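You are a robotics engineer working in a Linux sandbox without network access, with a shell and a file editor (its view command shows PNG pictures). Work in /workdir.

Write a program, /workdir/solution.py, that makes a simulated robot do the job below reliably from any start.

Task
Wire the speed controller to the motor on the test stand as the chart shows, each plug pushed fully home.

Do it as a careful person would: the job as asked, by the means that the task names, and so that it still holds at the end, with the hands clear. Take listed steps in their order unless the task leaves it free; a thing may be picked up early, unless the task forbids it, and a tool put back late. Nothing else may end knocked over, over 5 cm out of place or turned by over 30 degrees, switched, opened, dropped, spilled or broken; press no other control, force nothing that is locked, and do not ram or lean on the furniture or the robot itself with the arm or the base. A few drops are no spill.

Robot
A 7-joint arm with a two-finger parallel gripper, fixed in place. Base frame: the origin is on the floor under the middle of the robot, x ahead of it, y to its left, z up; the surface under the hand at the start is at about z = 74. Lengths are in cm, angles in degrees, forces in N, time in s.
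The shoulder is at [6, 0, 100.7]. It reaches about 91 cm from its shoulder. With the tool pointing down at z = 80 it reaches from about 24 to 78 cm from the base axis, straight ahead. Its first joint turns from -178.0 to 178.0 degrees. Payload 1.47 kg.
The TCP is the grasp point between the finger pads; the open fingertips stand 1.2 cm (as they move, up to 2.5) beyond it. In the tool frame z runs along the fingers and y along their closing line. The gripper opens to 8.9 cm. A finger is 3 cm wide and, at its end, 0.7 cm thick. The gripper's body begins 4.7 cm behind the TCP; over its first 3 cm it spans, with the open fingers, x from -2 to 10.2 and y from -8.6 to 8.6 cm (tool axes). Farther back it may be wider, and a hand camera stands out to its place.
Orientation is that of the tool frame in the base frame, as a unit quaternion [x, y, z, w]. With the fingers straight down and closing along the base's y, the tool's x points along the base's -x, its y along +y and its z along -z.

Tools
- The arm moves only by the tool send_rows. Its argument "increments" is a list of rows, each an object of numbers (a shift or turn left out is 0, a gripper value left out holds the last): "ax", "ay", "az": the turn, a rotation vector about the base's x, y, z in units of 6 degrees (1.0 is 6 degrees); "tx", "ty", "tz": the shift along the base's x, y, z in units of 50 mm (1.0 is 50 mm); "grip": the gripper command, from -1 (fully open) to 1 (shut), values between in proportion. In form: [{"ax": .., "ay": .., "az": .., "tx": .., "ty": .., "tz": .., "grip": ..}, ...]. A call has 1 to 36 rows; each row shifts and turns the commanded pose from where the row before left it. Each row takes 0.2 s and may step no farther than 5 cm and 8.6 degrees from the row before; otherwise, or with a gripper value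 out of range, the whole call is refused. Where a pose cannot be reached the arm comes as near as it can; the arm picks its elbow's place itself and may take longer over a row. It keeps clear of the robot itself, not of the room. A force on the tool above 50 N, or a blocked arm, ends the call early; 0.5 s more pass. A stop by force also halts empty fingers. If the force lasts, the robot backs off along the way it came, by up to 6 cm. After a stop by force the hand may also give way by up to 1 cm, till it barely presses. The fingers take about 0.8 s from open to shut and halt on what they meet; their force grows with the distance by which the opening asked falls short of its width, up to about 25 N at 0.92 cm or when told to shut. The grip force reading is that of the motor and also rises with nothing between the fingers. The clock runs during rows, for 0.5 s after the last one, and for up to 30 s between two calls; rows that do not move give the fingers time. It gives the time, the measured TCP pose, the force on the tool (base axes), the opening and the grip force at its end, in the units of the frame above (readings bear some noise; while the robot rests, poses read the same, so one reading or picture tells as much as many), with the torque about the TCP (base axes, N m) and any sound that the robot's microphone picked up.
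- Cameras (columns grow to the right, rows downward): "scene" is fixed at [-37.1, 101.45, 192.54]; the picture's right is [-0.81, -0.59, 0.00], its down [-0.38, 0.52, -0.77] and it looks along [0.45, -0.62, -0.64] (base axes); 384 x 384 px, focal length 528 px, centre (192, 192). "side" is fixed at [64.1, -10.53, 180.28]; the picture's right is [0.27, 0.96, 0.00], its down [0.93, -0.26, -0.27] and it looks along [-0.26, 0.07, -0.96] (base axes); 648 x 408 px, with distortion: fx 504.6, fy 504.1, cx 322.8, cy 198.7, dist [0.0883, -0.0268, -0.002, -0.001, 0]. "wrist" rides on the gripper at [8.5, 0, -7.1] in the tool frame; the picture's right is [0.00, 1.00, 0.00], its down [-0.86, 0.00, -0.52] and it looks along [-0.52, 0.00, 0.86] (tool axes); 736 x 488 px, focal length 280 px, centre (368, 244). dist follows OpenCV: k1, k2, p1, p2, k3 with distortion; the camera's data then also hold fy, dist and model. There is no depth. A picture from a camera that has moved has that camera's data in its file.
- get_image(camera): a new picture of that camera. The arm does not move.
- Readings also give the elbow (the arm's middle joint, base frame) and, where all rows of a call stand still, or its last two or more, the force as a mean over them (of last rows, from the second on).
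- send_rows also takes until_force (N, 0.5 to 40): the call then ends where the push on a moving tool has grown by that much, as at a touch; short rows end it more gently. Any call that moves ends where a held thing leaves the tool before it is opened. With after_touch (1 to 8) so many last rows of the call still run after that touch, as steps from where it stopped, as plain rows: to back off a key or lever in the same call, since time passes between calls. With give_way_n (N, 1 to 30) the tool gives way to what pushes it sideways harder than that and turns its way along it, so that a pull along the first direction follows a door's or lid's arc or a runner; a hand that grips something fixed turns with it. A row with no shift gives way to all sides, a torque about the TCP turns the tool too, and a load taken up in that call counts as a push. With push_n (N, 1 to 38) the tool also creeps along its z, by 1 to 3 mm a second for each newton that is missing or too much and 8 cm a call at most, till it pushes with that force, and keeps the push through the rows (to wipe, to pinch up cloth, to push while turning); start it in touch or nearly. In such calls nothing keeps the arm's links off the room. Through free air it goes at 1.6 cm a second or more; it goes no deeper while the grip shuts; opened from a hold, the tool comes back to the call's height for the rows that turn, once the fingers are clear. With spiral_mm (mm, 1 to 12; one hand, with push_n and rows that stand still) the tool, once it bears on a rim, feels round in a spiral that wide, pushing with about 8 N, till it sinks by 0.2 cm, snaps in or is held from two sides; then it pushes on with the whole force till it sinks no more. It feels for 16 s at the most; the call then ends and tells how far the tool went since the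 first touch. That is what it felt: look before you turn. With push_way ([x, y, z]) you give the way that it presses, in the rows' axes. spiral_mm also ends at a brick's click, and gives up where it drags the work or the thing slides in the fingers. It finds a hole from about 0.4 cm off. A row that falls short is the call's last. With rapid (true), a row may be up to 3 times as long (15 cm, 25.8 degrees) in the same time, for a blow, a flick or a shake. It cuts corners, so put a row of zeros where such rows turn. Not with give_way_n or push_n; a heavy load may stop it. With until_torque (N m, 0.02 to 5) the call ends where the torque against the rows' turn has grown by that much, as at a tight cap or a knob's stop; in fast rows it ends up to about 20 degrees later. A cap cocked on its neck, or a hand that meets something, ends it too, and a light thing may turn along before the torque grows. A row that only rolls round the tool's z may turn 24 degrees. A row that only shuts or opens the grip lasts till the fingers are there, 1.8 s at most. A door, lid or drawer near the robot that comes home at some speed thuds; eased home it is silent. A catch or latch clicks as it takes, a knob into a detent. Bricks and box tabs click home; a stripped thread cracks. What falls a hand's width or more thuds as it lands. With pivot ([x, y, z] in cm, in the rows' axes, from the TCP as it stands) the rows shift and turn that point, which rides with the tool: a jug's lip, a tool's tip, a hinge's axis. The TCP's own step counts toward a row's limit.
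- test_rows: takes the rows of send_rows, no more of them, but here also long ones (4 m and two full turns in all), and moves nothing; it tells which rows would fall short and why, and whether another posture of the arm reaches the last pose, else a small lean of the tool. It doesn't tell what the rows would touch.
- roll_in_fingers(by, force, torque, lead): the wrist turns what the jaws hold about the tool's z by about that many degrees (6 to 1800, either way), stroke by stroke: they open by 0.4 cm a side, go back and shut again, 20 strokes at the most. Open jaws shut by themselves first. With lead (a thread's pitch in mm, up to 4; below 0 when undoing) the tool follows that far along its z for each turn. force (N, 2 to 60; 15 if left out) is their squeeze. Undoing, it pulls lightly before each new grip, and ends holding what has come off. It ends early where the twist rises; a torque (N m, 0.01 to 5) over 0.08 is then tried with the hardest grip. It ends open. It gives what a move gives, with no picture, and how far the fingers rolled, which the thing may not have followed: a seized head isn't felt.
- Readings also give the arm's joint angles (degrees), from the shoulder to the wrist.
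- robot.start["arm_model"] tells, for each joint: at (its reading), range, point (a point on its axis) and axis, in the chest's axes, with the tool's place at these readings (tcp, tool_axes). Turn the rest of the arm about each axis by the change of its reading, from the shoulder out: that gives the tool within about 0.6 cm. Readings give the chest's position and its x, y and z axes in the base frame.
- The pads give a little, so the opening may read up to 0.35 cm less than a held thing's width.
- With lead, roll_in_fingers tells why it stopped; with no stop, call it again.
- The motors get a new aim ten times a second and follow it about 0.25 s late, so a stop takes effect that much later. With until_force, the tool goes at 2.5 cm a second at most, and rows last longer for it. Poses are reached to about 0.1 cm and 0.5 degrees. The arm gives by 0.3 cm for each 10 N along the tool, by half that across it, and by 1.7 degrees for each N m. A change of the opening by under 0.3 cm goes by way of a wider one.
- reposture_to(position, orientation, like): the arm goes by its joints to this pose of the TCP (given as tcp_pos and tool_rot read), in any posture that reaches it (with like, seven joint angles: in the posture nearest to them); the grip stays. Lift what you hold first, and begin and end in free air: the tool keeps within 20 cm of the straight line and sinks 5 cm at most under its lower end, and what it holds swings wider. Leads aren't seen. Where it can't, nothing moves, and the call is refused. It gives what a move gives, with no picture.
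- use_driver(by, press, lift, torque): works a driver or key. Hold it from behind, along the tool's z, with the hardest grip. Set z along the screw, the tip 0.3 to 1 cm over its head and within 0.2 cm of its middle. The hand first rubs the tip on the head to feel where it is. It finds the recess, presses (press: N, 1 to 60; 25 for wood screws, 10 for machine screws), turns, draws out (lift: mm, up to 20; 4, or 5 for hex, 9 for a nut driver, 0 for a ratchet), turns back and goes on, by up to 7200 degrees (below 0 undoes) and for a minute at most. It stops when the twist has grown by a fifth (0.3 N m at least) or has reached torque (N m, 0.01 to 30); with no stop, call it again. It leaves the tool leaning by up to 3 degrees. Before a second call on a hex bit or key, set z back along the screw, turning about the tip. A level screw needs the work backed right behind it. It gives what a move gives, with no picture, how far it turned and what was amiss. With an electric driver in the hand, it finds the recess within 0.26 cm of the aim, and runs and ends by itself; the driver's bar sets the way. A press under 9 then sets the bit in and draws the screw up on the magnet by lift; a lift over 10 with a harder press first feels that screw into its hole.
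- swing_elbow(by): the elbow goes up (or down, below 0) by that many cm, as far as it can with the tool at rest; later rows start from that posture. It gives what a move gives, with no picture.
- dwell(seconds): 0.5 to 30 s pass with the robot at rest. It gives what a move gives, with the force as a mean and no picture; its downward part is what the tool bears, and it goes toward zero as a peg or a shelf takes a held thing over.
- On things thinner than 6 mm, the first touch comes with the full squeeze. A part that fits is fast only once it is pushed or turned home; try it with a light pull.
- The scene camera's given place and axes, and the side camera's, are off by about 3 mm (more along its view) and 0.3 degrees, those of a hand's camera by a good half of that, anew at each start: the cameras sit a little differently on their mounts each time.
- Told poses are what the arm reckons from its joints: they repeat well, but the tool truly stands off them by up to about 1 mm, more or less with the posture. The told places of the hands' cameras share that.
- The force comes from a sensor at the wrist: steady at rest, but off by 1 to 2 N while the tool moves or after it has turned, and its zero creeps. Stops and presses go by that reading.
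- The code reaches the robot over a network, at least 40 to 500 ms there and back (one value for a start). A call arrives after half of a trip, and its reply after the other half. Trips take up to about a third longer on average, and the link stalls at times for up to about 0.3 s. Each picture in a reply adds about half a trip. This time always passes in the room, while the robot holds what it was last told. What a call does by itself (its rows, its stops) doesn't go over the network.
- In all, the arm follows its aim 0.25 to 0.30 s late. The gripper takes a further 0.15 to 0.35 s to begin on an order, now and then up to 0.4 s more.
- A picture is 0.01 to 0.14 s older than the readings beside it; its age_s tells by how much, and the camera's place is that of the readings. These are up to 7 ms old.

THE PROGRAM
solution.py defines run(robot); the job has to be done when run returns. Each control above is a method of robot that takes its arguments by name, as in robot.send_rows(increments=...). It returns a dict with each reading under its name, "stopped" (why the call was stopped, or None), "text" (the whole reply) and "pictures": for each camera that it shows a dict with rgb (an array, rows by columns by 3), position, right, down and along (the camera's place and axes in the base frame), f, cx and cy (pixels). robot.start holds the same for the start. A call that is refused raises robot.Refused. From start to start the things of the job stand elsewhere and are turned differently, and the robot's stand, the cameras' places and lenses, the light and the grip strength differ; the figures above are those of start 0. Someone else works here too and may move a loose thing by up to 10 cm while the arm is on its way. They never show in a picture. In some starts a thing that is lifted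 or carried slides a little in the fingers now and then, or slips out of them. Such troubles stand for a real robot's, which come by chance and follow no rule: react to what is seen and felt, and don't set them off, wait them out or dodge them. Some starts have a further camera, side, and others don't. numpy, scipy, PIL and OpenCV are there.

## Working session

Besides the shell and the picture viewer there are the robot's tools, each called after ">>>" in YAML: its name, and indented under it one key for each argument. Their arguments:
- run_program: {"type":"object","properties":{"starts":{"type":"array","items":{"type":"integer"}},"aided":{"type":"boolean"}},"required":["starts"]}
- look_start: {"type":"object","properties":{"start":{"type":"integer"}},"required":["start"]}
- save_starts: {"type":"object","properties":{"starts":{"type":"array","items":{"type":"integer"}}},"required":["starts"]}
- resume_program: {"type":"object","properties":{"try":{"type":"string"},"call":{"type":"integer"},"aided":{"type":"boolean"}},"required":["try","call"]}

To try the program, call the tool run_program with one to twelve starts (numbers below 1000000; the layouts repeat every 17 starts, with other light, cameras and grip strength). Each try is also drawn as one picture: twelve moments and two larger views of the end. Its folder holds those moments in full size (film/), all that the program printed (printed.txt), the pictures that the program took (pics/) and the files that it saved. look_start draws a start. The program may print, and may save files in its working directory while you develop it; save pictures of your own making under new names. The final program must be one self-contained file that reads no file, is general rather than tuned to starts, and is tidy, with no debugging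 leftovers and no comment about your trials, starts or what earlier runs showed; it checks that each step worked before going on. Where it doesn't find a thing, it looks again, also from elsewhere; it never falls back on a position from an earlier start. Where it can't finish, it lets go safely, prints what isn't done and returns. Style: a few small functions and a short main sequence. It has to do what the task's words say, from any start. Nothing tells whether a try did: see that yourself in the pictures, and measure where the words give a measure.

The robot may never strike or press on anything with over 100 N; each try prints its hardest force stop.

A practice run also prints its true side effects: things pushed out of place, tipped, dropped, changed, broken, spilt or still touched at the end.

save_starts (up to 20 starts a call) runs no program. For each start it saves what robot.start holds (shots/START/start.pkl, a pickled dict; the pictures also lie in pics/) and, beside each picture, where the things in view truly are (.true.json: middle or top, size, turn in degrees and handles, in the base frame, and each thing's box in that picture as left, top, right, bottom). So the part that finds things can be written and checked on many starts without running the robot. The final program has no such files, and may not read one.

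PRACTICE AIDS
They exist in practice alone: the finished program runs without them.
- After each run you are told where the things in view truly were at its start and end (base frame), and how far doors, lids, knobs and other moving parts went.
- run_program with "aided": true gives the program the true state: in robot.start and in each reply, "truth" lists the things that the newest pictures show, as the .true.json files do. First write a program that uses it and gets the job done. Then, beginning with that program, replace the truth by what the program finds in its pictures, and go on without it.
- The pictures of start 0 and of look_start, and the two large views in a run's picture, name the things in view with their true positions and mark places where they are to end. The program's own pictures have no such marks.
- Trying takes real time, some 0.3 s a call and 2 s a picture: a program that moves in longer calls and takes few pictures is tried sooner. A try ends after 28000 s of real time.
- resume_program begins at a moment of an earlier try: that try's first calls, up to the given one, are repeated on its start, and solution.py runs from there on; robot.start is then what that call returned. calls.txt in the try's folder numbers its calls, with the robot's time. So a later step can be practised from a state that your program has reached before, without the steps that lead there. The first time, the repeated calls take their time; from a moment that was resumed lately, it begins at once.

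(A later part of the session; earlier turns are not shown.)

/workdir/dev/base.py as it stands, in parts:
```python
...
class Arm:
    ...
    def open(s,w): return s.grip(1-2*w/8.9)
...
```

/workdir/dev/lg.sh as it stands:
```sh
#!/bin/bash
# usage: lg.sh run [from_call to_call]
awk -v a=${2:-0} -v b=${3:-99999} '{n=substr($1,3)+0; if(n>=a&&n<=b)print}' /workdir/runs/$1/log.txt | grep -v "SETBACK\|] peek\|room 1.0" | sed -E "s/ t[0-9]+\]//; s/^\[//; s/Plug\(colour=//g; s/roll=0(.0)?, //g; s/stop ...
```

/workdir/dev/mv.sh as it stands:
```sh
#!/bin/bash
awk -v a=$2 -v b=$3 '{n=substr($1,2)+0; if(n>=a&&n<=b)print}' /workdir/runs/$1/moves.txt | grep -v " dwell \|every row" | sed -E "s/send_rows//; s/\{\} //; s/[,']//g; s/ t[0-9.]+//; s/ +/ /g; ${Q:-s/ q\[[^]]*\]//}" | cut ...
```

>>> run_program:
  starts: [341,342,348,358,359,365,343,346,350,352,354,356]
  aided: false

```text
start 341: the program ran to its end; ended at 1961 s after 851 calls; force stops 0; side effects: none; picture: runs/038_start341/film.png
truly, at the start (base frame, cm): motor lead middle [43.3, -17.8, 76.9]; bullet plug middle [32.3, -17.3, 74.5], turned -81.0 degrees; bullet plug middle [33.0, -21.5, 74.6], turned -81.0 degrees; motor lead middle [50.7, 34.0, 74.3]; bullet plug middle [41.7, 41.8, 74.5], turned -121.0 degrees; bullet plug middle [39.6, 38.2, 74.5], turned -121.0 degrees; motor lead middle [47.0, -35.8, 74.3]; bullet plug middle [35.1, -35.7, 74.5], turned -80.0 degrees; bullet plug middle [35.8, -39.8, 74.5], turned -80.0 degrees; sensor lead middle [53.7, 18.9, 74.3]; sensor plug middle [43.9, 25.7, 74.5], turned -114.0 degrees; sensor plug middle [42.2, 21.9, 74.5], turned -114.0 degrees; notepad middle [74.5, 38.5, 74.4], turned -4.0 degrees
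truly, at the end (base frame, cm): motor lead middle [41.1, 0.3, 82.3]; bullet plug middle [41.1, -12.3, 77.8], turned -90.0 degrees; bullet plug middle [41.2, 12.0, 77.8], turned 30.0 degrees; motor lead middle [40.0, -1.3, 82.2]; bullet plug middle [41.1, -15.6, 77.8], turned 166.0 degrees; bullet plug middle [41.1, 8.7, 77.8], turned -90.0 degrees; motor lead middle [39.6, -9.1, 83.0]; bullet plug middle [41.1, -18.9, 77.7], turned -92.0 degrees; bullet plug middle [41.1, 5.3, 77.8], turned -16.0 degrees; sensor lead middle [35.1, -3.0, 78.5]; sensor plug middle [41.0, -9.0, 77.9], turned 0.0 degrees; sensor plug middle [41.1, 2.0, 77.8], turned 179.0 degrees; wiring chart middle [65.3, -11.3, 87.3], turned -89.0 degrees
pics 126 setbacks 7

start 342: the program ran to its end; ended at 866 s after 434 calls; force stops 0; side effects: none; picture: runs/038_start342/film.png
truly, at the start (base frame, cm): motor lead middle [42.1, -23.5, 74.4]; bullet plug middle [33.1, -18.1, 74.5], turned -61.0 degrees; bullet plug middle [35.2, -21.8, 74.5], turned -61.0 degrees; motor lead middle [43.1, 18.9, 74.5]; bullet plug middle [32.3, 23.7, 74.5], turned -104.0 degrees; bullet plug middle [31.3, 19.6, 74.5], turned -104.0 degrees; motor lead middle [52.3, -42.8, 74.3]; bullet plug middle [40.6, -40.6, 74.5], turned -90.0 degrees; bullet plug middle [40.5, -44.8, 74.5], turned -90.0 degrees; sensor lead middle [55.3, 33.7, 74.3]; sensor plug middle [44.1, 29.6, 74.5], turned -59.0 degrees; sensor plug middle [46.2, 25.9, 74.5], turned -59.0 degrees; wiring chart middle [75.1, -9.9, 87.3], turned -104.0 degrees
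truly, at the end (base frame, cm): motor lead middle [42.4, -1.3, 78.0]; bullet plug middle [46.1, -12.3, 77.8], turned -93.0 degrees; bullet plug middle [46.1, 12.0, 77.8], turned -61.0 degrees; motor lead middle [44.8, -0.9, 81.2]; bullet plug middle [46.1, -15.7, 77.7], turned 165.0 degrees; bullet plug middle [46.1, 8.7, 77.8], turned -91.0 degrees; motor lead middle [43.6, -8.2, 81.4]; bullet plug middle [46.0, -18.9, 77.8], turned -91.0 degrees; bullet plug middle [46.1, 5.3, 77.8], turned 15.0 degrees; sensor lead middle [41.3, -5.9, 77.9]; sensor plug middle [46.1, -9.0, 77.8], turned -179.0 degrees; sensor plug middle [46.1, 2.1, 77.8], turned 180.0 degrees; wiring chart middle [75.1, -9.9, 87.3], turned -104.0 degrees
pics 70 setbacks 0

start 348: the program ran to its end; ended at 792 s after 396 calls; force stops 0; side effects: none; picture: runs/038_start348/film.png
truly, at the start (base frame, cm): motor lead middle [54.1, -30.3, 74.3]; bullet plug middle [42.5, -27.2, 74.5], turned -95.0 degrees; bullet plug middle [42.2, -31.4, 74.5], turned -95.0 degrees; motor lead middle [54.0, 37.6, 74.3]; bullet plug middle [44.7, 45.1, 74.5], turned -119.0 degrees; bullet plug middle [42.7, 41.4, 74.5], turned -119.0 degrees; motor lead middle [43.3, -37.7, 74.3]; bullet plug middle [32.5, -32.7, 74.5], turned -105.0 degrees; bullet plug middle [31.4, -36.7, 74.5], turned -105.0 degrees; sensor lead middle [41.3, 30.5, 74.3]; sensor plug middle [29.3, 30.3, 74.5], turned -79.0 degrees; sensor plug middle [30.2, 26.2, 74.5], turned -79.0 degrees; wiring chart middle [73.8, -8.6, 87.3], turned -89.0 degrees
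truly, at the end (base frame, cm): motor lead middle [46.5, 3.1, 80.2]; bullet plug middle [46.1, -7.3, 77.7], turned -91.0 degrees; bullet plug middle [46.1, 16.9, 77.7], turned 30.0 degrees; motor lead middle [45.0, 3.9, 80.7]; bullet plug middle [46.1, -10.7, 77.7], turned 165.0 degrees; bullet plug middle [46.1, 13.7, 77.7], turned -90.0 degrees; motor lead middle [43.9, -3.7, 81.1]; bullet plug middle [46.1, -13.9, 77.9], turned -93.0 degrees; bullet plug middle [46.1, 10.3, 77.7], turned 14.0 degrees; sensor lead middle [42.2, -1.1, 78.5]; sensor plug middle [46.1, -4.0, 77.8], turned 179.0 degrees; sensor plug middle [46.1, 7.0, 77.8], turned 0.0 degrees; wiring chart middle [73.8, -8.6, 87.3], turned -89.0 degrees
pics 61 setbacks 0

start 358: the program ran to its end; ended at 1173 s after 528 calls; force stops 0; side effects: none; picture: runs/038_start358/film.png
truly, at the start (base frame, cm): motor lead middle [43.3, -17.8, 76.9]; bullet plug middle [32.3, -17.3, 74.5], turned -81.0 degrees; bullet plug middle [33.0, -21.5, 74.6], turned -81.0 degrees; motor lead middle [50.7, 34.0, 74.3]; bullet plug middle [41.7, 41.8, 74.5], turned -121.0 degrees; bullet plug middle [39.6, 38.2, 74.5], turned -121.0 degrees; motor lead middle [47.0, -35.8, 74.3]; bullet plug middle [35.1, -35.7, 74.5], turned -80.0 degrees; bullet plug middle [35.8, -39.8, 74.5], turned -80.0 degrees; sensor lead middle [53.7, 18.9, 74.3]; sensor plug middle [43.9, 25.7, 74.5], turned -114.0 degrees; sensor plug middle [42.2, 21.9, 74.5], turned -114.0 degrees; wiring chart middle [65.0, -11.3, 87.3], turned -89.0 degrees
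truly, at the end (base frame, cm): motor lead middle [42.3, -2.4, 81.3]; bullet plug middle [41.1, -12.3, 77.8], turned -90.0 degrees; bullet plug middle [41.1, 12.0, 77.8], turned 82.0 degrees; motor lead middle [42.1, -3.6, 85.0]; bullet plug middle [41.2, -15.7, 77.8], turned 165.0 degrees; bullet plug middle [41.1, 8.6, 77.8], turned -91.0 degrees; motor lead middle [40.3, -8.9, 82.9]; bullet plug middle [41.0, -18.9, 77.8], turned -93.0 degrees; bullet plug middle [41.1, 5.3, 77.8], turned -16.0 degrees; sensor lead middle [34.1, -4.1, 81.4]; sensor plug middle [41.1, -9.0, 77.8], turned 179.0 degrees; sensor plug middle [41.1, 2.0, 77.8], turned -180.0 degrees; wiring chart middle [65.0, -11.3, 87.3], turned -89.0 degrees
pics 83 setbacks 1

start 359: the program ran to its end; ended at 802 s after 409 calls; force stops 0; side effects: none; picture: runs/038_start359/film.png
truly, at the start (base frame, cm): motor lead middle [42.1, -23.5, 74.4]; bullet plug middle [33.1, -18.1, 74.5], turned -61.0 degrees; bullet plug middle [35.2, -21.8, 74.5], turned -61.0 degrees; motor lead middle [43.1, 18.9, 74.5]; bullet plug middle [32.3, 23.7, 74.5], turned -104.0 degrees; bullet plug middle [31.3, 19.6, 74.5], turned -104.0 degrees; motor lead middle [52.3, -42.8, 74.3]; bullet plug middle [40.6, -40.6, 74.5], turned -90.0 degrees; bullet plug middle [40.5, -44.8, 74.5], turned -90.0 degrees; sensor lead middle [55.3, 33.7, 74.3]; sensor plug middle [44.1, 29.6, 74.5], turned -59.0 degrees; sensor plug middle [46.2, 25.9, 74.5], turned -59.0 degrees; wiring chart middle [75.1, -9.9, 87.3], turned -104.0 degrees
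truly, at the end (base frame, cm): motor lead middle [42.1, -1.1, 78.2]; bullet plug middle [46.1, -12.3, 77.8], turned -90.0 degrees; bullet plug middle [46.1, 12.0, 77.7], turned -60.0 degrees; motor lead middle [45.0, -1.2, 81.6]; bullet plug middle [46.1, -15.6, 77.7], turned 165.0 degrees; bullet plug middle [46.1, 8.7, 77.7], turned -90.0 degrees; motor lead middle [46.5, -6.7, 84.9]; bullet plug middle [46.1, -18.9, 77.7], turned -90.0 degrees; bullet plug middle [46.1, 5.4, 77.7], turned 15.0 degrees; sensor lead middle [40.8, -5.6, 78.0]; sensor plug middle [46.1, -9.0, 77.8], turned -180.0 degrees; sensor plug middle [46.1, 2.1, 77.8], turned 180.0 degrees; wiring chart middle [75.1, -9.9, 87.3], turned -104.0 degrees
pics 65 setbacks 0

start 365: the program ran to its end; ended at 1369 s after 562 calls; force stops 0; side effects: none; picture: runs/038_start365/film.png
truly, at the start (base frame, cm): motor lead middle [54.1, -30.3, 74.3]; bullet plug middle [42.5, -27.2, 74.5], turned -95.0 degrees; bullet plug middle [42.2, -31.4, 74.5], turned -95.0 degrees; motor lead middle [54.0, 37.6, 74.3]; bullet plug middle [44.7, 45.1, 74.5], turned -119.0 degrees; bullet plug middle [42.7, 41.4, 74.5], turned -119.0 degrees; motor lead middle [43.3, -37.7, 74.3]; bullet plug middle [32.5, -32.7, 74.5], turned -105.0 degrees; bullet plug middle [31.4, -36.7, 74.5], turned -105.0 degrees; sensor lead middle [41.3, 30.5, 74.3]; sensor plug middle [29.3, 30.3, 74.5], turned -79.0 degrees; sensor plug middle [30.2, 26.2, 74.5], turned -79.0 degrees
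truly, at the end (base frame, cm): motor lead middle [44.3, 2.9, 79.6]; bullet plug middle [46.1, -7.3, 77.7], turned -92.0 degrees; bullet plug middle [46.1, 16.9, 77.7], turned 29.0 degrees; motor lead middle [45.2, 4.3, 82.1]; bullet plug middle [46.2, -10.6, 77.8], turned -166.0 degrees; bullet plug middle [46.1, 13.7, 77.7], turned -90.0 degrees; motor lead middle [43.9, -3.8, 81.8]; bullet plug middle [46.1, -13.9, 77.8], turned -93.0 degrees; bullet plug middle [46.1, 10.3, 77.8], turned 14.0 degrees; sensor lead middle [41.8, -0.7, 78.9]; sensor plug middle [46.1, -4.0, 77.8], turned 180.0 degrees; sensor plug middle [46.1, 7.0, 77.8], turned -1.0 degrees; wiring chart middle [73.8, -8.6, 87.3], turned -89.0 degrees
pics 82 setbacks 3

start 343: the program ran to its end; ended at 977 s after 412 calls; force stops 0; side effects: none; picture: runs/038_start343/film.png
truly, at the start (base frame, cm): motor lead middle [38.2, -43.3, 74.3]; bullet plug middle [27.8, -37.2, 74.5], turned -84.0 degrees; bullet plug middle [28.3, -41.4, 74.5], turned -84.0 degrees; motor lead middle [56.8, 28.5, 74.3]; bullet plug middle [44.8, 29.4, 74.5], turned -84.0 degrees; bullet plug middle [45.3, 25.2, 74.5], turned -84.0 degrees; motor lead middle [43.4, -51.8, 74.3]; bullet plug middle [33.2, -45.4, 74.6], turned -112.0 degrees; bullet plug middle [31.7, -49.3, 74.5], turned -112.0 degrees; sensor lead middle [41.4, 1.6, 74.3]; sensor plug middle [31.4, 0.2, 74.5], turned -100.0 degrees; sensor plug middle [30.7, -3.9, 74.5], turned -100.0 degrees; wiring chart middle [73.1, -20.5, 87.3], turned -104.0 degrees
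truly, at the end (base frame, cm): motor lead middle [45.0, -18.2, 79.2]; bullet plug middle [46.2, -27.4, 77.8], turned -89.0 degrees; bullet plug middle [46.1, -3.1, 77.7], turned -74.0 degrees; motor lead middle [47.2, -16.7, 81.4]; bullet plug middle [46.2, -30.7, 77.8], turned 166.0 degrees; bullet plug middle [46.2, -6.4, 77.8], turned -105.0 degrees; motor lead middle [47.1, -23.7, 80.7]; bullet plug middle [46.1, -33.9, 77.8], turned -90.0 degrees; bullet plug middle [46.1, -9.7, 77.8], turned 0.0 degrees; sensor lead middle [52.7, -20.3, 82.3]; sensor plug middle [46.1, -24.0, 77.8], turned -179.0 degrees; sensor plug middle [46.1, -12.9, 77.8], turned 180.0 degrees; wiring chart middle [73.1, -20.5, 87.3], turned -104.0 degrees
pics 65 setbacks 0

start 346: the program ran to its end; ended at 907 s after 401 calls; force stops 0; side effects: none; picture: runs/038_start346/film.png
truly, at the start (base frame, cm): motor lead middle [41.2, -27.7, 74.4]; bullet plug middle [31.7, -22.5, 74.5], turned -61.0 degrees; bullet plug middle [33.8, -26.2, 74.5], turned -61.0 degrees; motor lead middle [41.8, 30.8, 74.3]; bullet plug middle [30.2, 33.6, 74.5], turned -94.0 degrees; bullet plug middle [29.9, 29.5, 74.5], turned -94.0 degrees; motor lead middle [56.9, -41.2, 74.3]; bullet plug middle [45.5, -44.8, 74.5], turned -62.0 degrees; bullet plug middle [47.4, -48.6, 74.5], turned -62.0 degrees; sensor lead middle [42.5, 15.6, 74.3]; sensor plug middle [31.3, 11.7, 74.5], turned -61.0 degrees; sensor plug middle [33.3, 8.0, 74.5], turned -61.0 degrees
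truly, at the end (base frame, cm): motor lead middle [42.7, -6.0, 77.9]; bullet plug middle [46.1, -17.3, 77.7], turned -91.0 degrees; bullet plug middle [46.1, 7.0, 77.7], turned -76.0 degrees; motor lead middle [45.8, -6.2, 80.7]; bullet plug middle [46.1, -20.7, 77.7], turned 165.0 degrees; bullet plug middle [46.1, 3.7, 77.8], turned -90.0 degrees; motor lead middle [46.8, -11.7, 85.2]; bullet plug middle [46.1, -23.9, 77.7], turned -90.0 degrees; bullet plug middle [46.1, 0.4, 77.7], turned 15.0 degrees; sensor lead middle [44.3, -8.2, 86.4]; sensor plug middle [46.1, -14.0, 77.8], turned -180.0 degrees; sensor plug middle [46.1, -2.9, 77.8], turned -180.0 degrees; wiring chart middle [73.7, -10.2, 87.3], turned -77.0 degrees
pics 62 setbacks 0

start 350: the program ran to its end; ended at 874 s after 403 calls; force stops 0; side effects: none; picture: runs/038_start350/film.png
truly, at the start (base frame, cm): motor lead middle [64.0, -31.5, 74.3]; bullet plug middle [52.3, -34.9, 74.5], turned -52.0 degrees; bullet plug middle [54.9, -38.2, 74.5], turned -52.0 degrees; motor lead middle [59.4, 25.9, 74.3]; bullet plug middle [49.4, 32.4, 74.5], turned -113.0 degrees; bullet plug middle [47.7, 28.6, 74.5], turned -113.0 degrees; motor lead middle [60.4, -56.6, 74.3]; bullet plug middle [51.0, -49.3, 74.5], turned -118.0 degrees; bullet plug middle [49.0, -53.0, 74.5], turned -118.0 degrees; sensor lead middle [55.6, 8.6, 75.6]; sensor plug middle [44.3, 11.3, 74.5], turned -88.0 degrees; sensor plug middle [44.4, 7.1, 74.5], turned -88.0 degrees; wiring chart middle [84.7, -14.1, 87.3], turned -85.0 degrees
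truly, at the end (base frame, cm): motor lead middle [54.9, -7.2, 79.3]; bullet plug middle [56.1, -17.3, 77.8], turned -92.0 degrees; bullet plug middle [56.1, 6.9, 77.8], turned 15.0 degrees; motor lead middle [55.5, -5.8, 80.9]; bullet plug middle [56.2, -20.7, 77.8], turned 166.0 degrees; bullet plug middle [56.2, 3.6, 77.8], turned -105.0 degrees; motor lead middle [54.2, -13.3, 81.4]; bullet plug middle [56.1, -23.9, 77.8], turned -93.0 degrees; bullet plug middle [56.2, 0.3, 77.8], turned 15.0 degrees; sensor lead middle [52.3, -12.1, 78.1]; sensor plug middle [56.1, -14.1, 77.8], turned 180.0 degrees; sensor plug middle [56.1, -3.0, 77.8], turned -2.0 degrees; wiring chart middle [84.7, -14.1, 87.3], turned -85.0 degrees
pics 63 setbacks 0

start 352: the program ran to its end; ended at 1105 s after 471 calls; force stops 0; side effects: none; picture: runs/038_start352/film.png
truly, at the start (base frame, cm): motor lead middle [58.4, -30.1, 74.3]; bullet plug middle [46.4, -28.2, 74.5], turned -82.0 degrees; bullet plug middle [47.0, -32.3, 74.5], turned -82.0 degrees; motor lead middle [66.2, 43.4, 74.3]; bullet plug middle [55.3, 38.3, 74.5], turned -55.0 degrees; bullet plug middle [57.8, 34.9, 74.5], turned -55.0 degrees; motor lead middle [66.9, -47.1, 74.3]; bullet plug middle [55.9, -42.4, 74.5], turned -103.0 degrees; bullet plug middle [55.0, -46.5, 74.5], turned -103.0 degrees; sensor lead middle [72.9, 14.1, 74.3]; sensor plug middle [63.2, 21.0, 74.5], turned -115.0 degrees; sensor plug middle [61.3, 17.2, 74.5], turned -115.0 degrees
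truly, at the end (base frame, cm): motor lead middle [61.5, -8.1, 81.1]; bullet plug middle [61.1, -17.3, 77.8], turned -90.0 degrees; bullet plug middle [61.1, 6.9, 77.8], turned 16.0 degrees; motor lead middle [59.6, -6.8, 81.5]; bullet plug middle [61.1, -20.7, 77.8], turned 165.0 degrees; bullet plug middle [61.1, 3.6, 77.8], turned -74.0 degrees; motor lead middle [61.7, -11.7, 85.0]; bullet plug middle [61.1, -23.9, 77.8], turned -89.0 degrees; bullet plug middle [61.2, 0.4, 77.8], turned 16.0 degrees; sensor lead middle [55.2, -9.6, 78.9]; sensor plug middle [61.1, -14.1, 77.8], turned 179.0 degrees; sensor plug middle [61.1, -3.0, 77.8], turned 180.0 degrees; wiring chart middle [91.3, -10.2, 87.3], turned -82.0 degrees
pics 75 setbacks 1

start 354: the program ran to its end; ended at 1029 s after 432 calls; force stops 0; side effects: none; picture: runs/038_start354/film.png
truly, at the start (base frame, cm): motor lead middle [49.9, -37.3, 74.3]; bullet plug middle [39.5, -31.2, 74.5], turned -110.0 degrees; bullet plug middle [38.1, -35.2, 74.5], turned -110.0 degrees; motor lead middle [47.1, 24.8, 74.3]; bullet plug middle [37.5, 28.4, 74.5], turned -126.0 degrees; bullet plug middle [35.0, 25.1, 74.5], turned -126.0 degrees; motor lead middle [50.9, -51.4, 74.3]; bullet plug middle [42.7, -42.7, 74.5], turned -126.0 degrees; bullet plug middle [40.2, -46.1, 74.5], turned -126.0 degrees; sensor lead middle [56.4, 20.6, 74.3]; sensor plug middle [44.6, 22.2, 74.5], turned -87.0 degrees; sensor plug middle [44.8, 18.0, 74.5], turned -87.0 degrees
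truly, at the end (base frame, cm): motor lead middle [47.3, -8.2, 82.0]; bullet plug middle [46.1, -17.3, 77.7], turned -91.0 degrees; bullet plug middle [46.1, 6.9, 77.7], turned 58.0 degrees; motor lead middle [46.2, -8.9, 85.4]; bullet plug middle [46.1, -20.6, 77.8], turned -105.0 degrees; bullet plug middle [46.1, 3.6, 77.8], turned -90.0 degrees; motor lead middle [44.3, -13.9, 81.1]; bullet plug middle [46.1, -23.9, 77.7], turned -90.0 degrees; bullet plug middle [46.1, 0.3, 77.7], turned 15.0 degrees; sensor lead middle [40.6, -11.1, 78.9]; sensor plug middle [46.1, -14.0, 77.8], turned 180.0 degrees; sensor plug middle [46.1, -3.0, 77.8], turned -179.0 degrees; wiring chart middle [74.0, -17.0, 87.3], turned -87.0 degrees
pics 66 setbacks 0

start 356: the program ran to its end; ended at 1076 s after 469 calls; force stops 0; side effects: none; picture: runs/038_start356/film.png
truly, at the start (base frame, cm): motor lead middle [52.5, -23.6, 74.3]; bullet plug middle [41.3, -20.6, 74.5], turned -57.0 degrees; bullet plug middle [43.6, -24.1, 74.5], turned -57.0 degrees; motor lead middle [61.6, 35.5, 74.3]; bullet plug middle [51.2, 41.2, 74.5], turned -109.0 degrees; bullet plug middle [49.8, 37.3, 74.5], turned -109.0 degrees; motor lead middle [49.0, -34.4, 74.3]; bullet plug middle [38.3, -39.7, 74.5], turned -54.0 degrees; bullet plug middle [40.7, -43.1, 74.5], turned -54.0 degrees; sensor lead middle [69.0, 28.8, 74.3]; sensor plug middle [57.1, 28.5, 74.5], turned -78.0 degrees; sensor plug middle [58.0, 24.4, 74.5], turned -77.0 degrees
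truly, at the end (base frame, cm): motor lead middle [54.3, -0.7, 78.9]; bullet plug middle [56.2, -12.3, 77.8], turned -90.0 degrees; bullet plug middle [56.1, 11.9, 77.8], turned -60.0 degrees; motor lead middle [54.9, -0.5, 80.5]; bullet plug middle [56.2, -15.6, 77.8], turned 180.0 degrees; bullet plug middle [56.1, 8.7, 77.8], turned -90.0 degrees; motor lead middle [54.0, -9.4, 80.6]; bullet plug middle [56.1, -18.9, 77.9], turned -95.0 degrees; bullet plug middle [56.1, 5.3, 77.7], turned 13.0 degrees; sensor lead middle [53.2, -5.8, 85.6]; sensor plug middle [56.2, -9.0, 77.8], turned 179.0 degrees; sensor plug middle [56.1, 2.0, 77.8], turned -180.0 degrees; wiring chart middle [82.7, -6.4, 87.3], turned -97.0 degrees
pics 72 setbacks 1
```

```bash
cd /workdir && python3 dev/rg.py 038 | cut -c1-900; grep -h "SETBACK\|HEARD" runs/038_start*/log.txt | cut -c1-150; cat runs/038_start*/printed.txt | grep -v pics
```

```text
341  | c36K2 (3,29,155)L0 R(-6,38,135) X !not snap in | c83K2 ok | c138K1 POP ok | c210K1 (-8,-20,-48)L0 !fingers came | c230K1 (-8,-20,-48)L0 !fingers came | c261K1 (-8,-20,-48)L0 !fingers came | c295K1 POP ok | c349K1 (-6,-25,-42)L0 !fingers came | c375K1 (-5,-24,115,p-36)L0 R(-14,18,105) R(-14,-8,-105) !not in finge | c422K1 (-14,-9,160)L0 R(-14,-8,-105) ok | c491B2 (-7,-20,-145)L0 R(-12,-28,-150) ok | c545B1 (3,-28,-89)L0 R(-13,-22,-105) R(-16,-18,-120) !blue lead ma | c603B1 ok | c645O2 (-5,-32,-171)L0 R(-13,-30,-180) ok | c696O1 UNW ok | c743Y2 ok | c790Y1 ok
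342  | c34K2 ok | c77K1 (-7,4,98)L0 R(-14,8,105) ok | c129B2 (-13,-14,-152)L0 R(-16,-12,-150) ok | c176B1 ok | c228O2 ok | c281O1 ok | c323Y2 ok | c375Y1 (-8,25,159)L0 R(-15,24,165) ok
343  | c35K2 (-14,19,169)L0 R(-15,26,165) ok | c83K1 ok | c132B2 ok | c175B1 ok | c219O2 ok | c262O1 ok | c304Y2 (-0,44,-174)L0 R(-7,42,180) ok | c351Y1 X hi
346  | c32K2 ok | c81K1 ok | c124B2 (-14,-14,-152)L0 R(-16,-8,-135) ok | c171B1 (-12,-16,-145)L0 R(-14,-22,-105) ok | c218O2 (-0,-36,-152)L0 R(-6,-36,-150) ok | c266O1 ok | c309Y2 ok | c352Y1 ok
348  | c36K2 ok | c78K1 ok | c124B2 (-3,-29,175)L0 R(-10,-28,-180) ok | c171B1 ok | c215O2 ok | c259O1 ok | c301Y2 ok | c344Y1 ok
350  | c35K2 ok | c77K1 ok | c121B2 (-3,-26,-143)L0 R(-9,-30,-150) ok | c169B1 ok | c209O2 (-5,-41,151)L0 R(-11,-38,-150) ok | c262O1 ok | c304Y2 ok | c347Y1 ok
352  | c31K2 (3,29,155)L0 R(-6,38,135) ok | c81K1 !not in finge | c110K1 ok | c154B2 (-14,-20,-172)L0 R(-16,-14,-150) ok | c205B1 ok | c260O2 (-5,-34,166)L0 R(-13,-32,-150) ok | c307O1 ok | c350Y2 (-3,44,-145)L0 R(-5,32,-90) ok | c409Y1 ok
354  | c32K2 (-1,31,-177)L0 R(-7,26,180) R(-10,26,180) R(-6,42,150) ok | c84K1 ok | c146B2 ok | c189B1 ok | c244O2 (-3,-35,143)L0 R(-10,-28,-195) ok | c292O1 ok | c335Y2 ok | c377Y1 ok
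356  | c32K2 (1,32,-169)L0 R(-9,34,165) ok | c82K1 ok | c124B2 ok | c176B1 X hi | c220O2 ok | c262O1 ok | c314Y2 ok | c357Y1 X !not snap in R(-16,20,120) R(-14,24,105) | c405Y1 ok
358  | c35K2 (3,29,156)L0 R(-7,38,150) ok | c87K1 ok | c129B2 (-8,-14,-170)L0 R(-13,-26,-180) ok | c198B1 (-11,-17,-173)L0 R(-16,-20,-150) R(-15,-16,-120) !blue lead ma | c253B1 ok | c312O2 (-6,-32,-170)L0 R(-13,-30,-180) ok | c363O1 UNW ok | c420Y2 ok | c467Y1 ok
359  | c32K2 ok | c75K1 (-8,3,99)L0 R(-14,8,105) ok | c124B2 (-13,-14,-152)L0 R(-16,-12,-150) ok | c171B1 ok | c213O2 ok | c256O1 ok | c303Y2 ok hi | c350Y1 (-8,25,159)L0 R(-15,24,165) ok
365  | c34K2 ok | c76K1 ok | c122B2 (-3,-29,175)L0 R(-9,-28,-180) ok | c169B1 (-7,-34,-161)L0 R(-16,-20,-150) !blue plug ha | c209B1 (-12,-18,-175)L0 R(-16,-14,-150) ok | c270O2 ok | c314O1 ok | c356Y2 ok | c399Y1 X !not snap in R(-16,20,120) R(-14,24,105) | c448Y1 X !not snap in R(-16,20,120) R(-11,28,90) | c498Y1 ok
[c81 p14 t195] SETBACK the black plug did not snap in
[c188 p32 t407] HEARD ['heard: pop']
[c228 p37 t523] SETBACK the fingers came down on something
[c259 p42 t577] SETBACK the fingers came down on something
[c293 p47 t634] SETBACK the fingers came down on something
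[c327 p52 t695] HEARD ['heard: pop']
[c373 p57 t827] SETBACK the fingers came down on something
[c420 p63 t950] SETBACK the black plug is not in the fingers
[c601 p89 t1406] SETBACK the blue lead may tip its plug up again
[c108 p19 t254] SETBACK the black plug is not in the fingers
[c396 p60 t900] SETBACK the yellow plug did not snap in
[c251 p40 t590] SETBACK the blue lead may tip its plug up again
[c207 p33 t475] SETBACK the blue plug has moved to where the hand has no room
[c439 p65 t1031] SETBACK the yellow plug did not snap in
[c489 p70 t1187] SETBACK the yellow plug did not snap in
```

View /workdir/runs/038_start341/film.png

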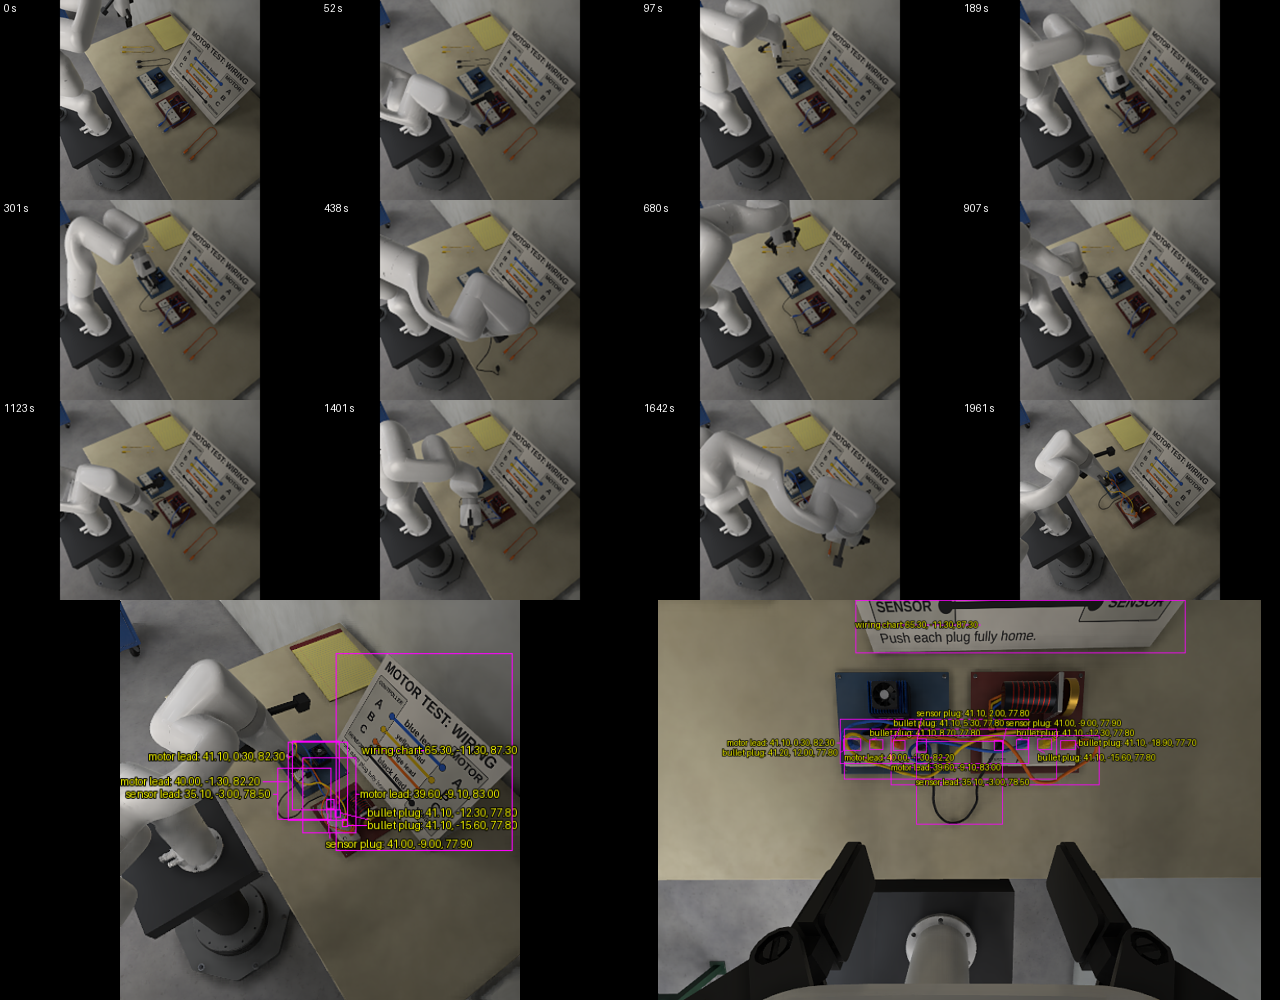

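```bash
cd /workdir && W=130 dev/lg.sh 038_start365 399 545 | grep -v "guesses\|room\|examined\|caged\|regrip\|shut\|reach"; echo; W=130 dev/lg.sh 038_start356 357 460 | grep -v "guesses\|room\|examined\|caged\|regrip\|shut\|reach"; echo;  W=130 dev/lg.sh 038_start356 200 220 | grep -v "guesses\|room\|examined\|caged\|regrip\|shut\|reach"; echo; W=130 dev/lg.sh 038_start343 351 412 | grep -v "guesses\|room\|examined\|caged\|regrip\|shut\|reach"; ls runs/038_start365/film
```

```text
c399 p60 ===== yellow 1
c424 p64 in hand 1.28 0.0 1.12; crosses False
c427 p65 in hand 1.28 0.12 1.12
c428 p65 heading 164.81 19.20 
c432 p65 rim [0.05 -0.02 0.01]
c433 p65 sank 0.04
c436 p65 pushed motor B [0.26 0.39 -1.38] False
c439 p65 raised the yellow plug did not snap in
c448 p65 ===== yellow 1
c474 p69 in hand 1.24 0.02 1.12; crosses False
c477 p70 in hand 1.26 0.20 1.12
c478 p70 heading 164.81 19.36 
c482 p70 rim [0.02 -0.01 -0.12]
c483 p70 sank 0.04
c486 p70 pushed motor B [0.67 0.14 -1.4 ] False
c489 p70 raised the yellow plug did not snap in
c498 p70 ===== yellow 1
c524 p74 in hand 1.33 0.12 1.08; crosses False
c527 p75 in hand 1.46 0.12 1.08
c528 p75 heading 194.81 21.70 
c532 p75 rim [0.01 0.02 -0.13]
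c533 p75 sank 0.01
c536 p75 pushed motor B [0.39 0.09 -1.07] True
c539 p76 gap motor B 0 -0.09 0.0


c357 p55 ===== yellow 1
c381 p59 in hand 1.34 -0.14 1.12; crosses False
c384 p60 in hand 1.19 0.0 1.12
c385 p60 heading 165.06 30.08 
c389 p60 rim [0.01 -0.04 -0.04]
c390 p60 sank 0.04
c393 p60 pushed motor B [-0. -0.45 -1.24] False
c396 p60 raised the yellow plug did not snap in
c405 p60 ===== yellow 1
c429 p64 in hand 1.18 -0.09 1.12
c434 p65 in hand 1.21 0.0 1.12; crosses False
c437 p66 in hand 1.21 0.05 1.12
c440 p66 heading 180.06 29.44 
c444 p66 rim [0.08 -0.14 -0.35]
c445 p66 sank 0.30
c446 p66 pushed motor B [0.14 -0.16 -1.11] True
c449 p67 gap motor B -0.05 -0.20 1.0
c459 p68 standing motor sensor 0.0; standing controller sensor 0.87; standing motor A 0.98; standing controller A 0.24; standing motor C 0.99; standing controller C 0.99; standing controller B 0.98; standing motor B 0.98


c201 p34 in hand 1.30 0.0 1.12
c202 p34 heading -149.93 29.81 
c206 p34 rim [0.07 -0.05 -0.23]
c207 p34 sank 0.28
c208 p34 pushed controller A [0.49 0.12 -0.67] False
c212 p34 higher 1.12 True
c215 p35 gap controller A 0 -0.16 0.0
c220 p35 ===== orange 2


c351 p53 ===== yellow 1
c372 p57 in hand 1.40 -0.04 1.12; crosses False
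c375 p58 in hand 1.35 0.02 1.08
c376 p58 heading 164.96 29.58 
c380 p58 rim [0. -0. -0.14]
c381 p58 sank 0.31
c382 p58 pushed motor B [0.16 -0.02 -0.95] False
c386 p58 higher 1.08 True
c389 p59 gap motor B 0.07 -0.22 0.15
c399 p60 standing motor sensor 0.99; standing controller sensor 0.05; standing motor A 0.69; standing controller A 0.99; standing motor C 1.0; standing controller C 1.0; standing controller B 0.99; standing motor B 0.99
c402 p61 standing controller sensor 0.0; standing motor A 0.65
c405 p62 standing controller sensor 0.00; standing motor A 0.74
c409 p63 standing controller sensor 0.11; standing motor A 0.97; missing set [controller sensor]
00_0s.png
01_40s.png
02_91s.png
03_146s.png
04_205s.png
05_302s.png
06_445s.png
07_616s.png
08_848s.png
09_997s.png
10_1172s.png
11_1369s.png
```

```bash
cd /workdir && Q='s/x/x/' dev/mv.sh 038_start365 429 437; echo; Q='s/x/x/' dev/mv.sh 038_start365 479 487; echo; Q='s/x/x/' dev/mv.sh 038_start365 529 537;echo; Q='s/x/x/' dev/mv.sh 038_start356 386 394; cat dev/pv.sh; CROP=150,0,630,300 dev/pv.sh 3 1.0 038_start365:61,66,71,76 038_start356:61,67
```

```text
c429 16 [43.79 -10.02 82.59] F[0.5 -0.5 0.6] w1.12 q[54 -22 -83 155 -122 12 -80] 
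c431 1 [43.77 -10.1 82.48] F[0.4 0.1 0.1] w1.12 q[55 -22 -84 154 -122 12 -81] 
c432 24 {until_force: 3} [43.81 -10.08 81.36] F[0.0 -0.1 1.4] w1.12 q[61 -24 -90 154 -125 15 -79] stopped in row 14: the force on the tool changed by 
c433 16 {until_force: 9} [43.85 -10.07 81.31] F[0.0 -0.1 2.0] w1.12 q[61 -25 -90 154 -126 16 -78] stopped in row 6: the force on the tool changed by a
c434 10 {push_n: 9 spiral_mm: 5 push_way: [0 0 -1] until_force: 25} [43.69 -9.51 80.48] F[-1.1 -1.9 6.6] w1.12 q[64 -26 -92 155 -127 19 -75] 
c435 2 {until_force: 10} [43.66 -9.52 80.46] F[-0.8 -2.2 3.5] w1.12 q[64 -25 -92 155 -126 18 -76] 
c436 24 {until_force: 21} [43.98 -9.6 79.94] F[-1.3 -0.3 3.0] w1.08 q[67 -28 -95 154 -129 20 -75] stopped in row 15: the force on the tool changed by 
c437 12 [44.02 -9.64 82.19] F[-0.8 -0.4 -0.5] w1.08 q[57 -23 -84 155 -123 15 -78] 

c479 16 [43.83 -10.01 82.65] F[0.1 0.2 -0.3] w1.12 q[54 -21 -83 154 -119 11 -84] 
c481 1 [43.73 -10.1 82.59] F[0.1 0.1 -0.1] w1.12 q[54 -21 -84 154 -119 11 -83] 
c482 24 {until_force: 3} [43.81 -10.08 81.28] F[0.0 0.0 0.8] w1.12 q[61 -24 -90 154 -123 15 -81] stopped in row 15: the force on the tool changed by a
c483 16 {until_force: 9} [43.83 -10.17 81.24] F[-0.1 -0.3 0.9] w1.12 q[61 -25 -91 154 -124 15 -80] stopped in row 6: the force on the tool changed by 
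c484 10 {push_n: 9 spiral_mm: 5 push_way: [0 0 -1] until_force: 25} [43.87 -9.7 80.62] F[-4.5 0.0 12.0] w1.08 q[64 -26 -92 154 -126 18 -77] 
c485 2 {until_force: 10} [43.88 -9.71 80.63] F[-1.7 -0.2 6.9] w1.08 q[64 -26 -92 154 -126 18 -77] 
c486 24 {until_force: 21} [44.36 -9.82 79.94] F[-0.9 -0.1 2.2] w1.08 q[68 -29 -96 154 -129 21 -76] stopped in row 17: the force on the tool changed by
c487 12 [44.42 -9.91 82.12] F[-0.4 -0.2 -0.4] w1.08 q[59 -24 -87 154 -123 16 -78] 

c529 17 [43.88 -11.31 82.61] F[0.0 0.0 -0.1] w1.08 q[53 -50 -98 155 -89 17 -164] 
c531 1 [43.88 -11.28 82.67] F[0.0 -0.2 -0.2] w1.08 q[53 -50 -98 155 -90 17 -163] 
c532 24 {until_force: 3} [43.91 -11.23 81.39] F[0.1 -0.3 1.4] w1.08 q[56 -51 -102 154 -95 16 -159] stopped in row 16: the force on the tool changed by
c533 16 {until_force: 9} [43.91 -11.23 81.38] F[-0.1 -0.3 1.9] w1.08 q[56 -50 -102 154 -96 16 -159] stopped in row 6: the force on the tool changed by
c534 10 {push_n: 9 spiral_mm: 5 push_way: [0 0 -1] until_force: 25} [44.08 -11.08 80.82] F[0.5 -0.3 1.0] w1.12 q[58 -52 -104 153 -104 16 -152] stopped
c535 2 {until_force: 10} [44.09 -11.08 80.83] F[0.4 0.0 -2.9] w1.12 q[58 -52 -104 153 -103 16 -152] 
c536 24 {until_force: 21} [44.13 -11.08 80.37] F[-0.5 -0.8 0.4] w1.08 q[58 -54 -105 153 -108 17 -149] [heard: snap] stopped in row 17: the force on th
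c537 2 [44.09 -11.03 80.38] F[0.1 0.1 0.3] w1.41 q[58 -53 -105 153 -106 17 -150] 

c386 16 [53.82 -15.0 82.55] F[-0.8 -0.3 1.3] w1.12 q[0 14 -28 144 -47 -18 -140] 
c388 1 [53.78 -14.92 82.53] F[-0.3 -0.1 1.2] w1.12 q[3 15 -30 145 -45 -18 -142] 
c389 24 {until_force: 3} [53.82 -14.93 81.24] F[-0.1 -0.5 0.9] w1.12 q[5 18 -32 145 -42 -20 -143] stopped in row 16: the force on the tool changed by 
c390 16 {until_force: 9} [53.92 -14.9 81.19] F[-1.0 -0.4 2.2] w1.12 q[5 18 -32 145 -42 -22 -143] stopped in row 10: the force on the tool changed by a
c391 10 {push_n: 9 spiral_mm: 5 push_way: [0 0 -1] until_force: 25} [53.55 -15.42 80.4] F[2.7 -2.4 8.0] w1.12 q[7 20 -35 146 -40 -24 -145] 
c392 2 {until_force: 10} [53.35 -15.29 80.42] F[1.5 -0.9 5.6] w1.12 q[8 20 -35 146 -40 -24 -145] 
c393 24 {until_force: 21} [53.68 -15.32 79.96] F[-0.8 0.7 2.0] w1.12 q[8 22 -36 146 -38 -27 -146] stopped in row 19: the force on the tool changed by 
c394 12 [53.7 -15.35 82.19] F[-0.3 0.4 -0.1] w1.12 q[7 17 -36 146 -41 -22 -144] 
#!/bin/bash
# pv.sh cols scale run:pic ...
c=$1; s=$2; shift 2; fs=""
for a in "$@"; do r=${a%%:*}; for k in $(echo ${a##*:} | tr ',' ' '); do fs="$fs $(ls -d /workdir/runs/$r)/p$(printf %03d $k).pkl"; done; done
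GAM=${GAM:-.75} python3 /workdir/dev/mont.py $c $s $fs
```

View /workdir/v/m.png

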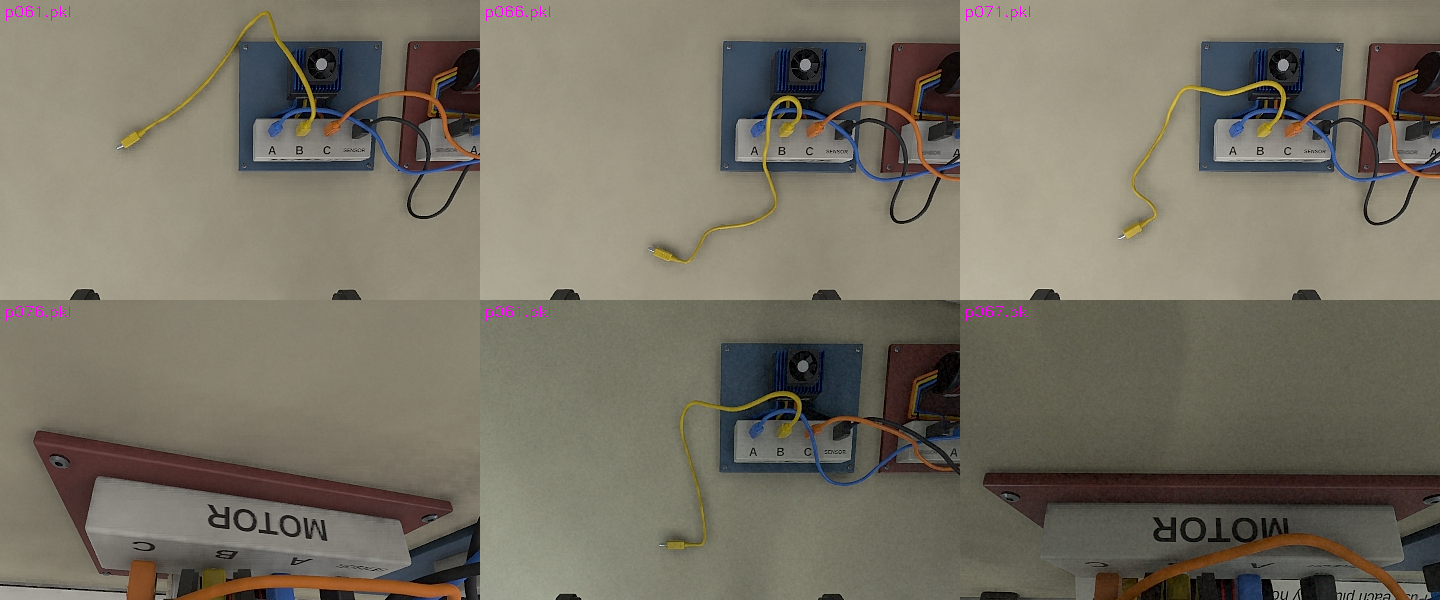

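```bash
cd /workdir && diff -rq src dev/src_v10; python3 - <<'E'
import glob,re
for b in ('034','035','036','038'):
    n=ok=st=0; tot=0
    for f in sorted(glob.glob(f'runs/{b}_start*/moves.txt')):
        L=open(f).read().splitlines()
        tot+=open(f.replace('moves','log')).read().count('] sank')
        for i,l in enumerate(L):
            if 'spiral' in l:
                n+=1; ok+= any('snap' in x for x in L[i:i+3]); st+='as much as was asked' in l
    print(b,'pushes',tot,'spirals',n,'snapped',ok,'ended by limit',st)
E
grep -h "\] sank\|\] rim\|\] pushed" runs/038_start*/log.txt | awk '{$1=$2=$3="";print}' | paste - - - | awk '{print}' | grep "sank 0.0\|sank -" | cut -c1-140
```

```text
034 pushes 122 spirals 15 snapped 11 ended by limit 0
035 pushes 102 spirals 10 snapped 9 ended by limit 0
036 pushes 106 spirals 12 snapped 11 ended by limit 0
038 pushes 102 spirals 23 snapped 19 ended by limit 0
   rim [ 0.05 0.01 -0.12]	   sank 0.04	   pushed ('motor', 'sensor') [ 0.12 0.14 -1.83] False
   rim [-0. 0.04 -0.2 ]	   sank 0.01	   pushed ('controller', 'sensor') [ 0.28 0.02 -0.97] True
   rim [ 0.1 -0.01 -0.17]	   sank 0.01	   pushed ('motor', 'sensor') [ 0.39 0.03 -0.87] True
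   rim [-0.03 -0. -0.04]	   sank 0.01	   pushed ('motor', 'C') [ 0.17 -0.01 -1. ] True
   rim [ 0.03 0.01 -0.15]	   sank -0.00	   pushed ('motor', 'sensor') [ 0.05 -0.05 -1.07] True
   rim [-0.03 -0.04 -0.17]	   sank 0.01	   pushed ('motor', 'sensor') [ 0.04 -0.03 -1.17] True
   rim [ 0.09 0.03 -0.18]	   sank 0.03	   pushed ('controller', 'sensor') [ 0.01 -0.07 -1.06] True
   rim [ 0.02 0.02 -0.11]	   sank 0.03	   pushed ('controller', 'A') [ 0.05 -0.01 -1.02] True
   rim [ 0.01 0.06 -0.07]	   sank 0.0	   pushed ('motor', 'sensor') [ 0.04 -0.33 -1.04] True
   rim [ 0.08 0.07 -0.2 ]	   sank 0.0	   pushed ('controller', 'sensor') [ 0.52 0.01 -1.07] True
   rim [-0.07 0.03 -0.21]	   sank 0.06	   pushed ('controller', 'sensor') [ 0.01 0.04 -1.02] True
   rim [ 0.04 0.03 -0.1 ]	   sank 0.03	   pushed ('motor', 'sensor') [ 0.11 -0.09 -1.04] True
   rim [ 0.05 0.04 -0.08]	   sank 0.07	   pushed ('motor', 'A') [ 0.55 0.02 -0.98] True
   rim [ 0.06 -0.03 -0.14]	   sank 0.03	   pushed ('motor', 'sensor') [ 0.15 0.05 -0.9 ] True
   rim [ 0.01 -0.04 -0.04]	   sank 0.04	   pushed ('motor', 'B') [-0. -0.45 -1.24] False
   rim [ 0.1 0.05 -0.12]	   sank 0.00	   pushed ('motor', 'sensor') [ 0.15 -0.05 -0.9 ] True
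   rim [ 0.01 -0.01 -0.17]	   sank 0.04	   pushed ('motor', 'C') [ 0.33 -0.11 -1.01] True
   rim [ 0.03 -0.06 -0.04]	   sank 0.02	   pushed ('motor', 'sensor') [-0.02 -0.37 -1. ] True
   rim [ 0.04 0.02 -0.01]	   sank 0.0	   pushed ('controller', 'sensor') [-0.03 -0.1 -1.15] True
   rim [-0. -0.01 -0.18]	   sank 0.0	   pushed ('controller', 'sensor') [ 0.53 -0.02 -1.07] True
   rim [ 0.05 -0.02 0.01]	   sank 0.04	   pushed ('motor', 'B') [ 0.26 0.39 -1.38] False
   rim [ 0.02 -0.01 -0.12]	   sank 0.04	   pushed ('motor', 'B') [ 0.67 0.14 -1.4 ] False
   rim [ 0.01 0.02 -0.13]	   sank 0.01	   pushed ('motor', 'B') [ 0.39 0.09 -1.07] True
```

```bash
cd /workdir && python3 - <<'E'
import glob,re,numpy as np
np.set_printoptions(precision=3,suppress=True)
for b in ('024','030','034','035','036','038'):
    R={'s':[], 'b':[]}
    per=[]
    for f in sorted(glob.glob(f'runs/{b}_start*/log.txt')):
        t=open(f).read(); c=0
        for m in re.finditer(r"rim \[(.*?)\]\n.*?sank (\S+)\n.*?pushed \('(\w+)', '(\w+)'\) \[(.*?)\] (\w+)",t):
            R['s' if m[4]=='sensor' else 'b'].append([*map(float,m[1].split()),float(m[2]),m[6]=='True']); c+=float(m[2])<0.1
        s=int(f.split('start')[1].split('/')[0]); per.append(f"L{s%17}:{c}")
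    for k,v in R.items():
        v=np.array(v)
        if len(v)==0: continue
        sp=v[:,3]<0.1
        print(b,k,len(v),'spiral',sp.sum(),'nosnap',(v[:,4]==0).sum(),'ok mean',v[~sp,:3].mean(0),'sd',v[~sp,:3].std(0),'spiral mean',v[sp,:3].mean(0))
    print('   ',' '.join(per))
E
```

```text
024 s 31 spiral 12 nosnap 6 ok mean [ 0.033 -0.011  0.064] sd [0.055 0.056 0.526] spiral mean [ 0.033  0.013 -0.083]
024 b 79 spiral 4 nosnap 7 ok mean [ 0.042 -0.001 -0.198] sd [0.049 0.034 0.07 ] spiral mean [ 0.002 -0.028  0.073]
    L1:2 L2:0 L4:1 L5:2 L6:1 L7:3 L11:1 L13:0 L15:1 L16:0 L2:3 L7:2
030 s 25 spiral 10 nosnap 0 ok mean [ 0.015 -0.002 -0.231] sd [0.034 0.047 0.056] spiral mean [ 0.03  -0.006 -0.154]
030 b 74 spiral 8 nosnap 4 ok mean [ 0.026  0.008 -0.224] sd [0.042 0.036 0.095] spiral mean [0.025 0.011 0.07 ]
    L1:1 L1:6 L0:2 L3:1 L5:1 L6:0 L8:1 L9:4 L10:1 L11:0 L12:0 L14:1
034 s 33 spiral 12 nosnap 6 ok mean [ 0.012 -0.002 -0.009] sd [0.041 0.043 0.422] spiral mean [ 0.015  0.017 -0.065]
034 b 89 spiral 4 nosnap 11 ok mean [ 0.038  0.002 -0.196] sd [0.048 0.035 0.08 ] spiral mean [0.028 0.017 0.053]
    L0:0 L3:1 L5:1 L8:1 L14:2 L1:2 L6:0 L12:1 L7:2 L10:2 L1:2 L12:2
035 s 24 spiral 8 nosnap 0 ok mean [ 0.023 -0.051 -0.188] sd [0.041 0.045 0.08 ] spiral mean [-0.019  0.023 -0.15 ]
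035 b 78 spiral 3 nosnap 5 ok mean [ 0.011  0.006 -0.219] sd [0.035 0.034 0.085] spiral mean [0.013 0.027 0.13 ]
    L5:0 L6:0 L7:2 L8:2 L10:1 L12:0 L14:0 L0:0 L1:1 L2:2 L3:2 L1:1
036 s 24 spiral 7 nosnap 0 ok mean [ 0.002 -0.014 -0.21 ] sd [0.041 0.035 0.078] spiral mean [ 0.003 -0.003 -0.126]
036 b 82 spiral 6 nosnap 3 ok mean [ 0.013  0.006 -0.217] sd [0.036 0.033 0.086] spiral mean [0.008 0.01  0.033]
    L4:1 L9:0 L11:3 L13:0 L15:2 L16:1 L2:1 L6:0 L8:2 L1:1 L2:1 L1:1
038 s 27 spiral 15 nosnap 1 ok mean [ 0.013  0.009 -0.247] sd [0.037 0.035 0.058] spiral mean [ 0.035  0.013 -0.137]
038 b 75 spiral 8 nosnap 5 ok mean [ 0.023 -0.003 -0.212] sd [0.047 0.038 0.082] spiral mean [ 0.018 -0.    -0.085]
    L1:4 L2:1 L3:3 L6:1 L8:1 L10:1 L12:2 L14:0 L16:2 L1:2 L2:2 L8:4
```

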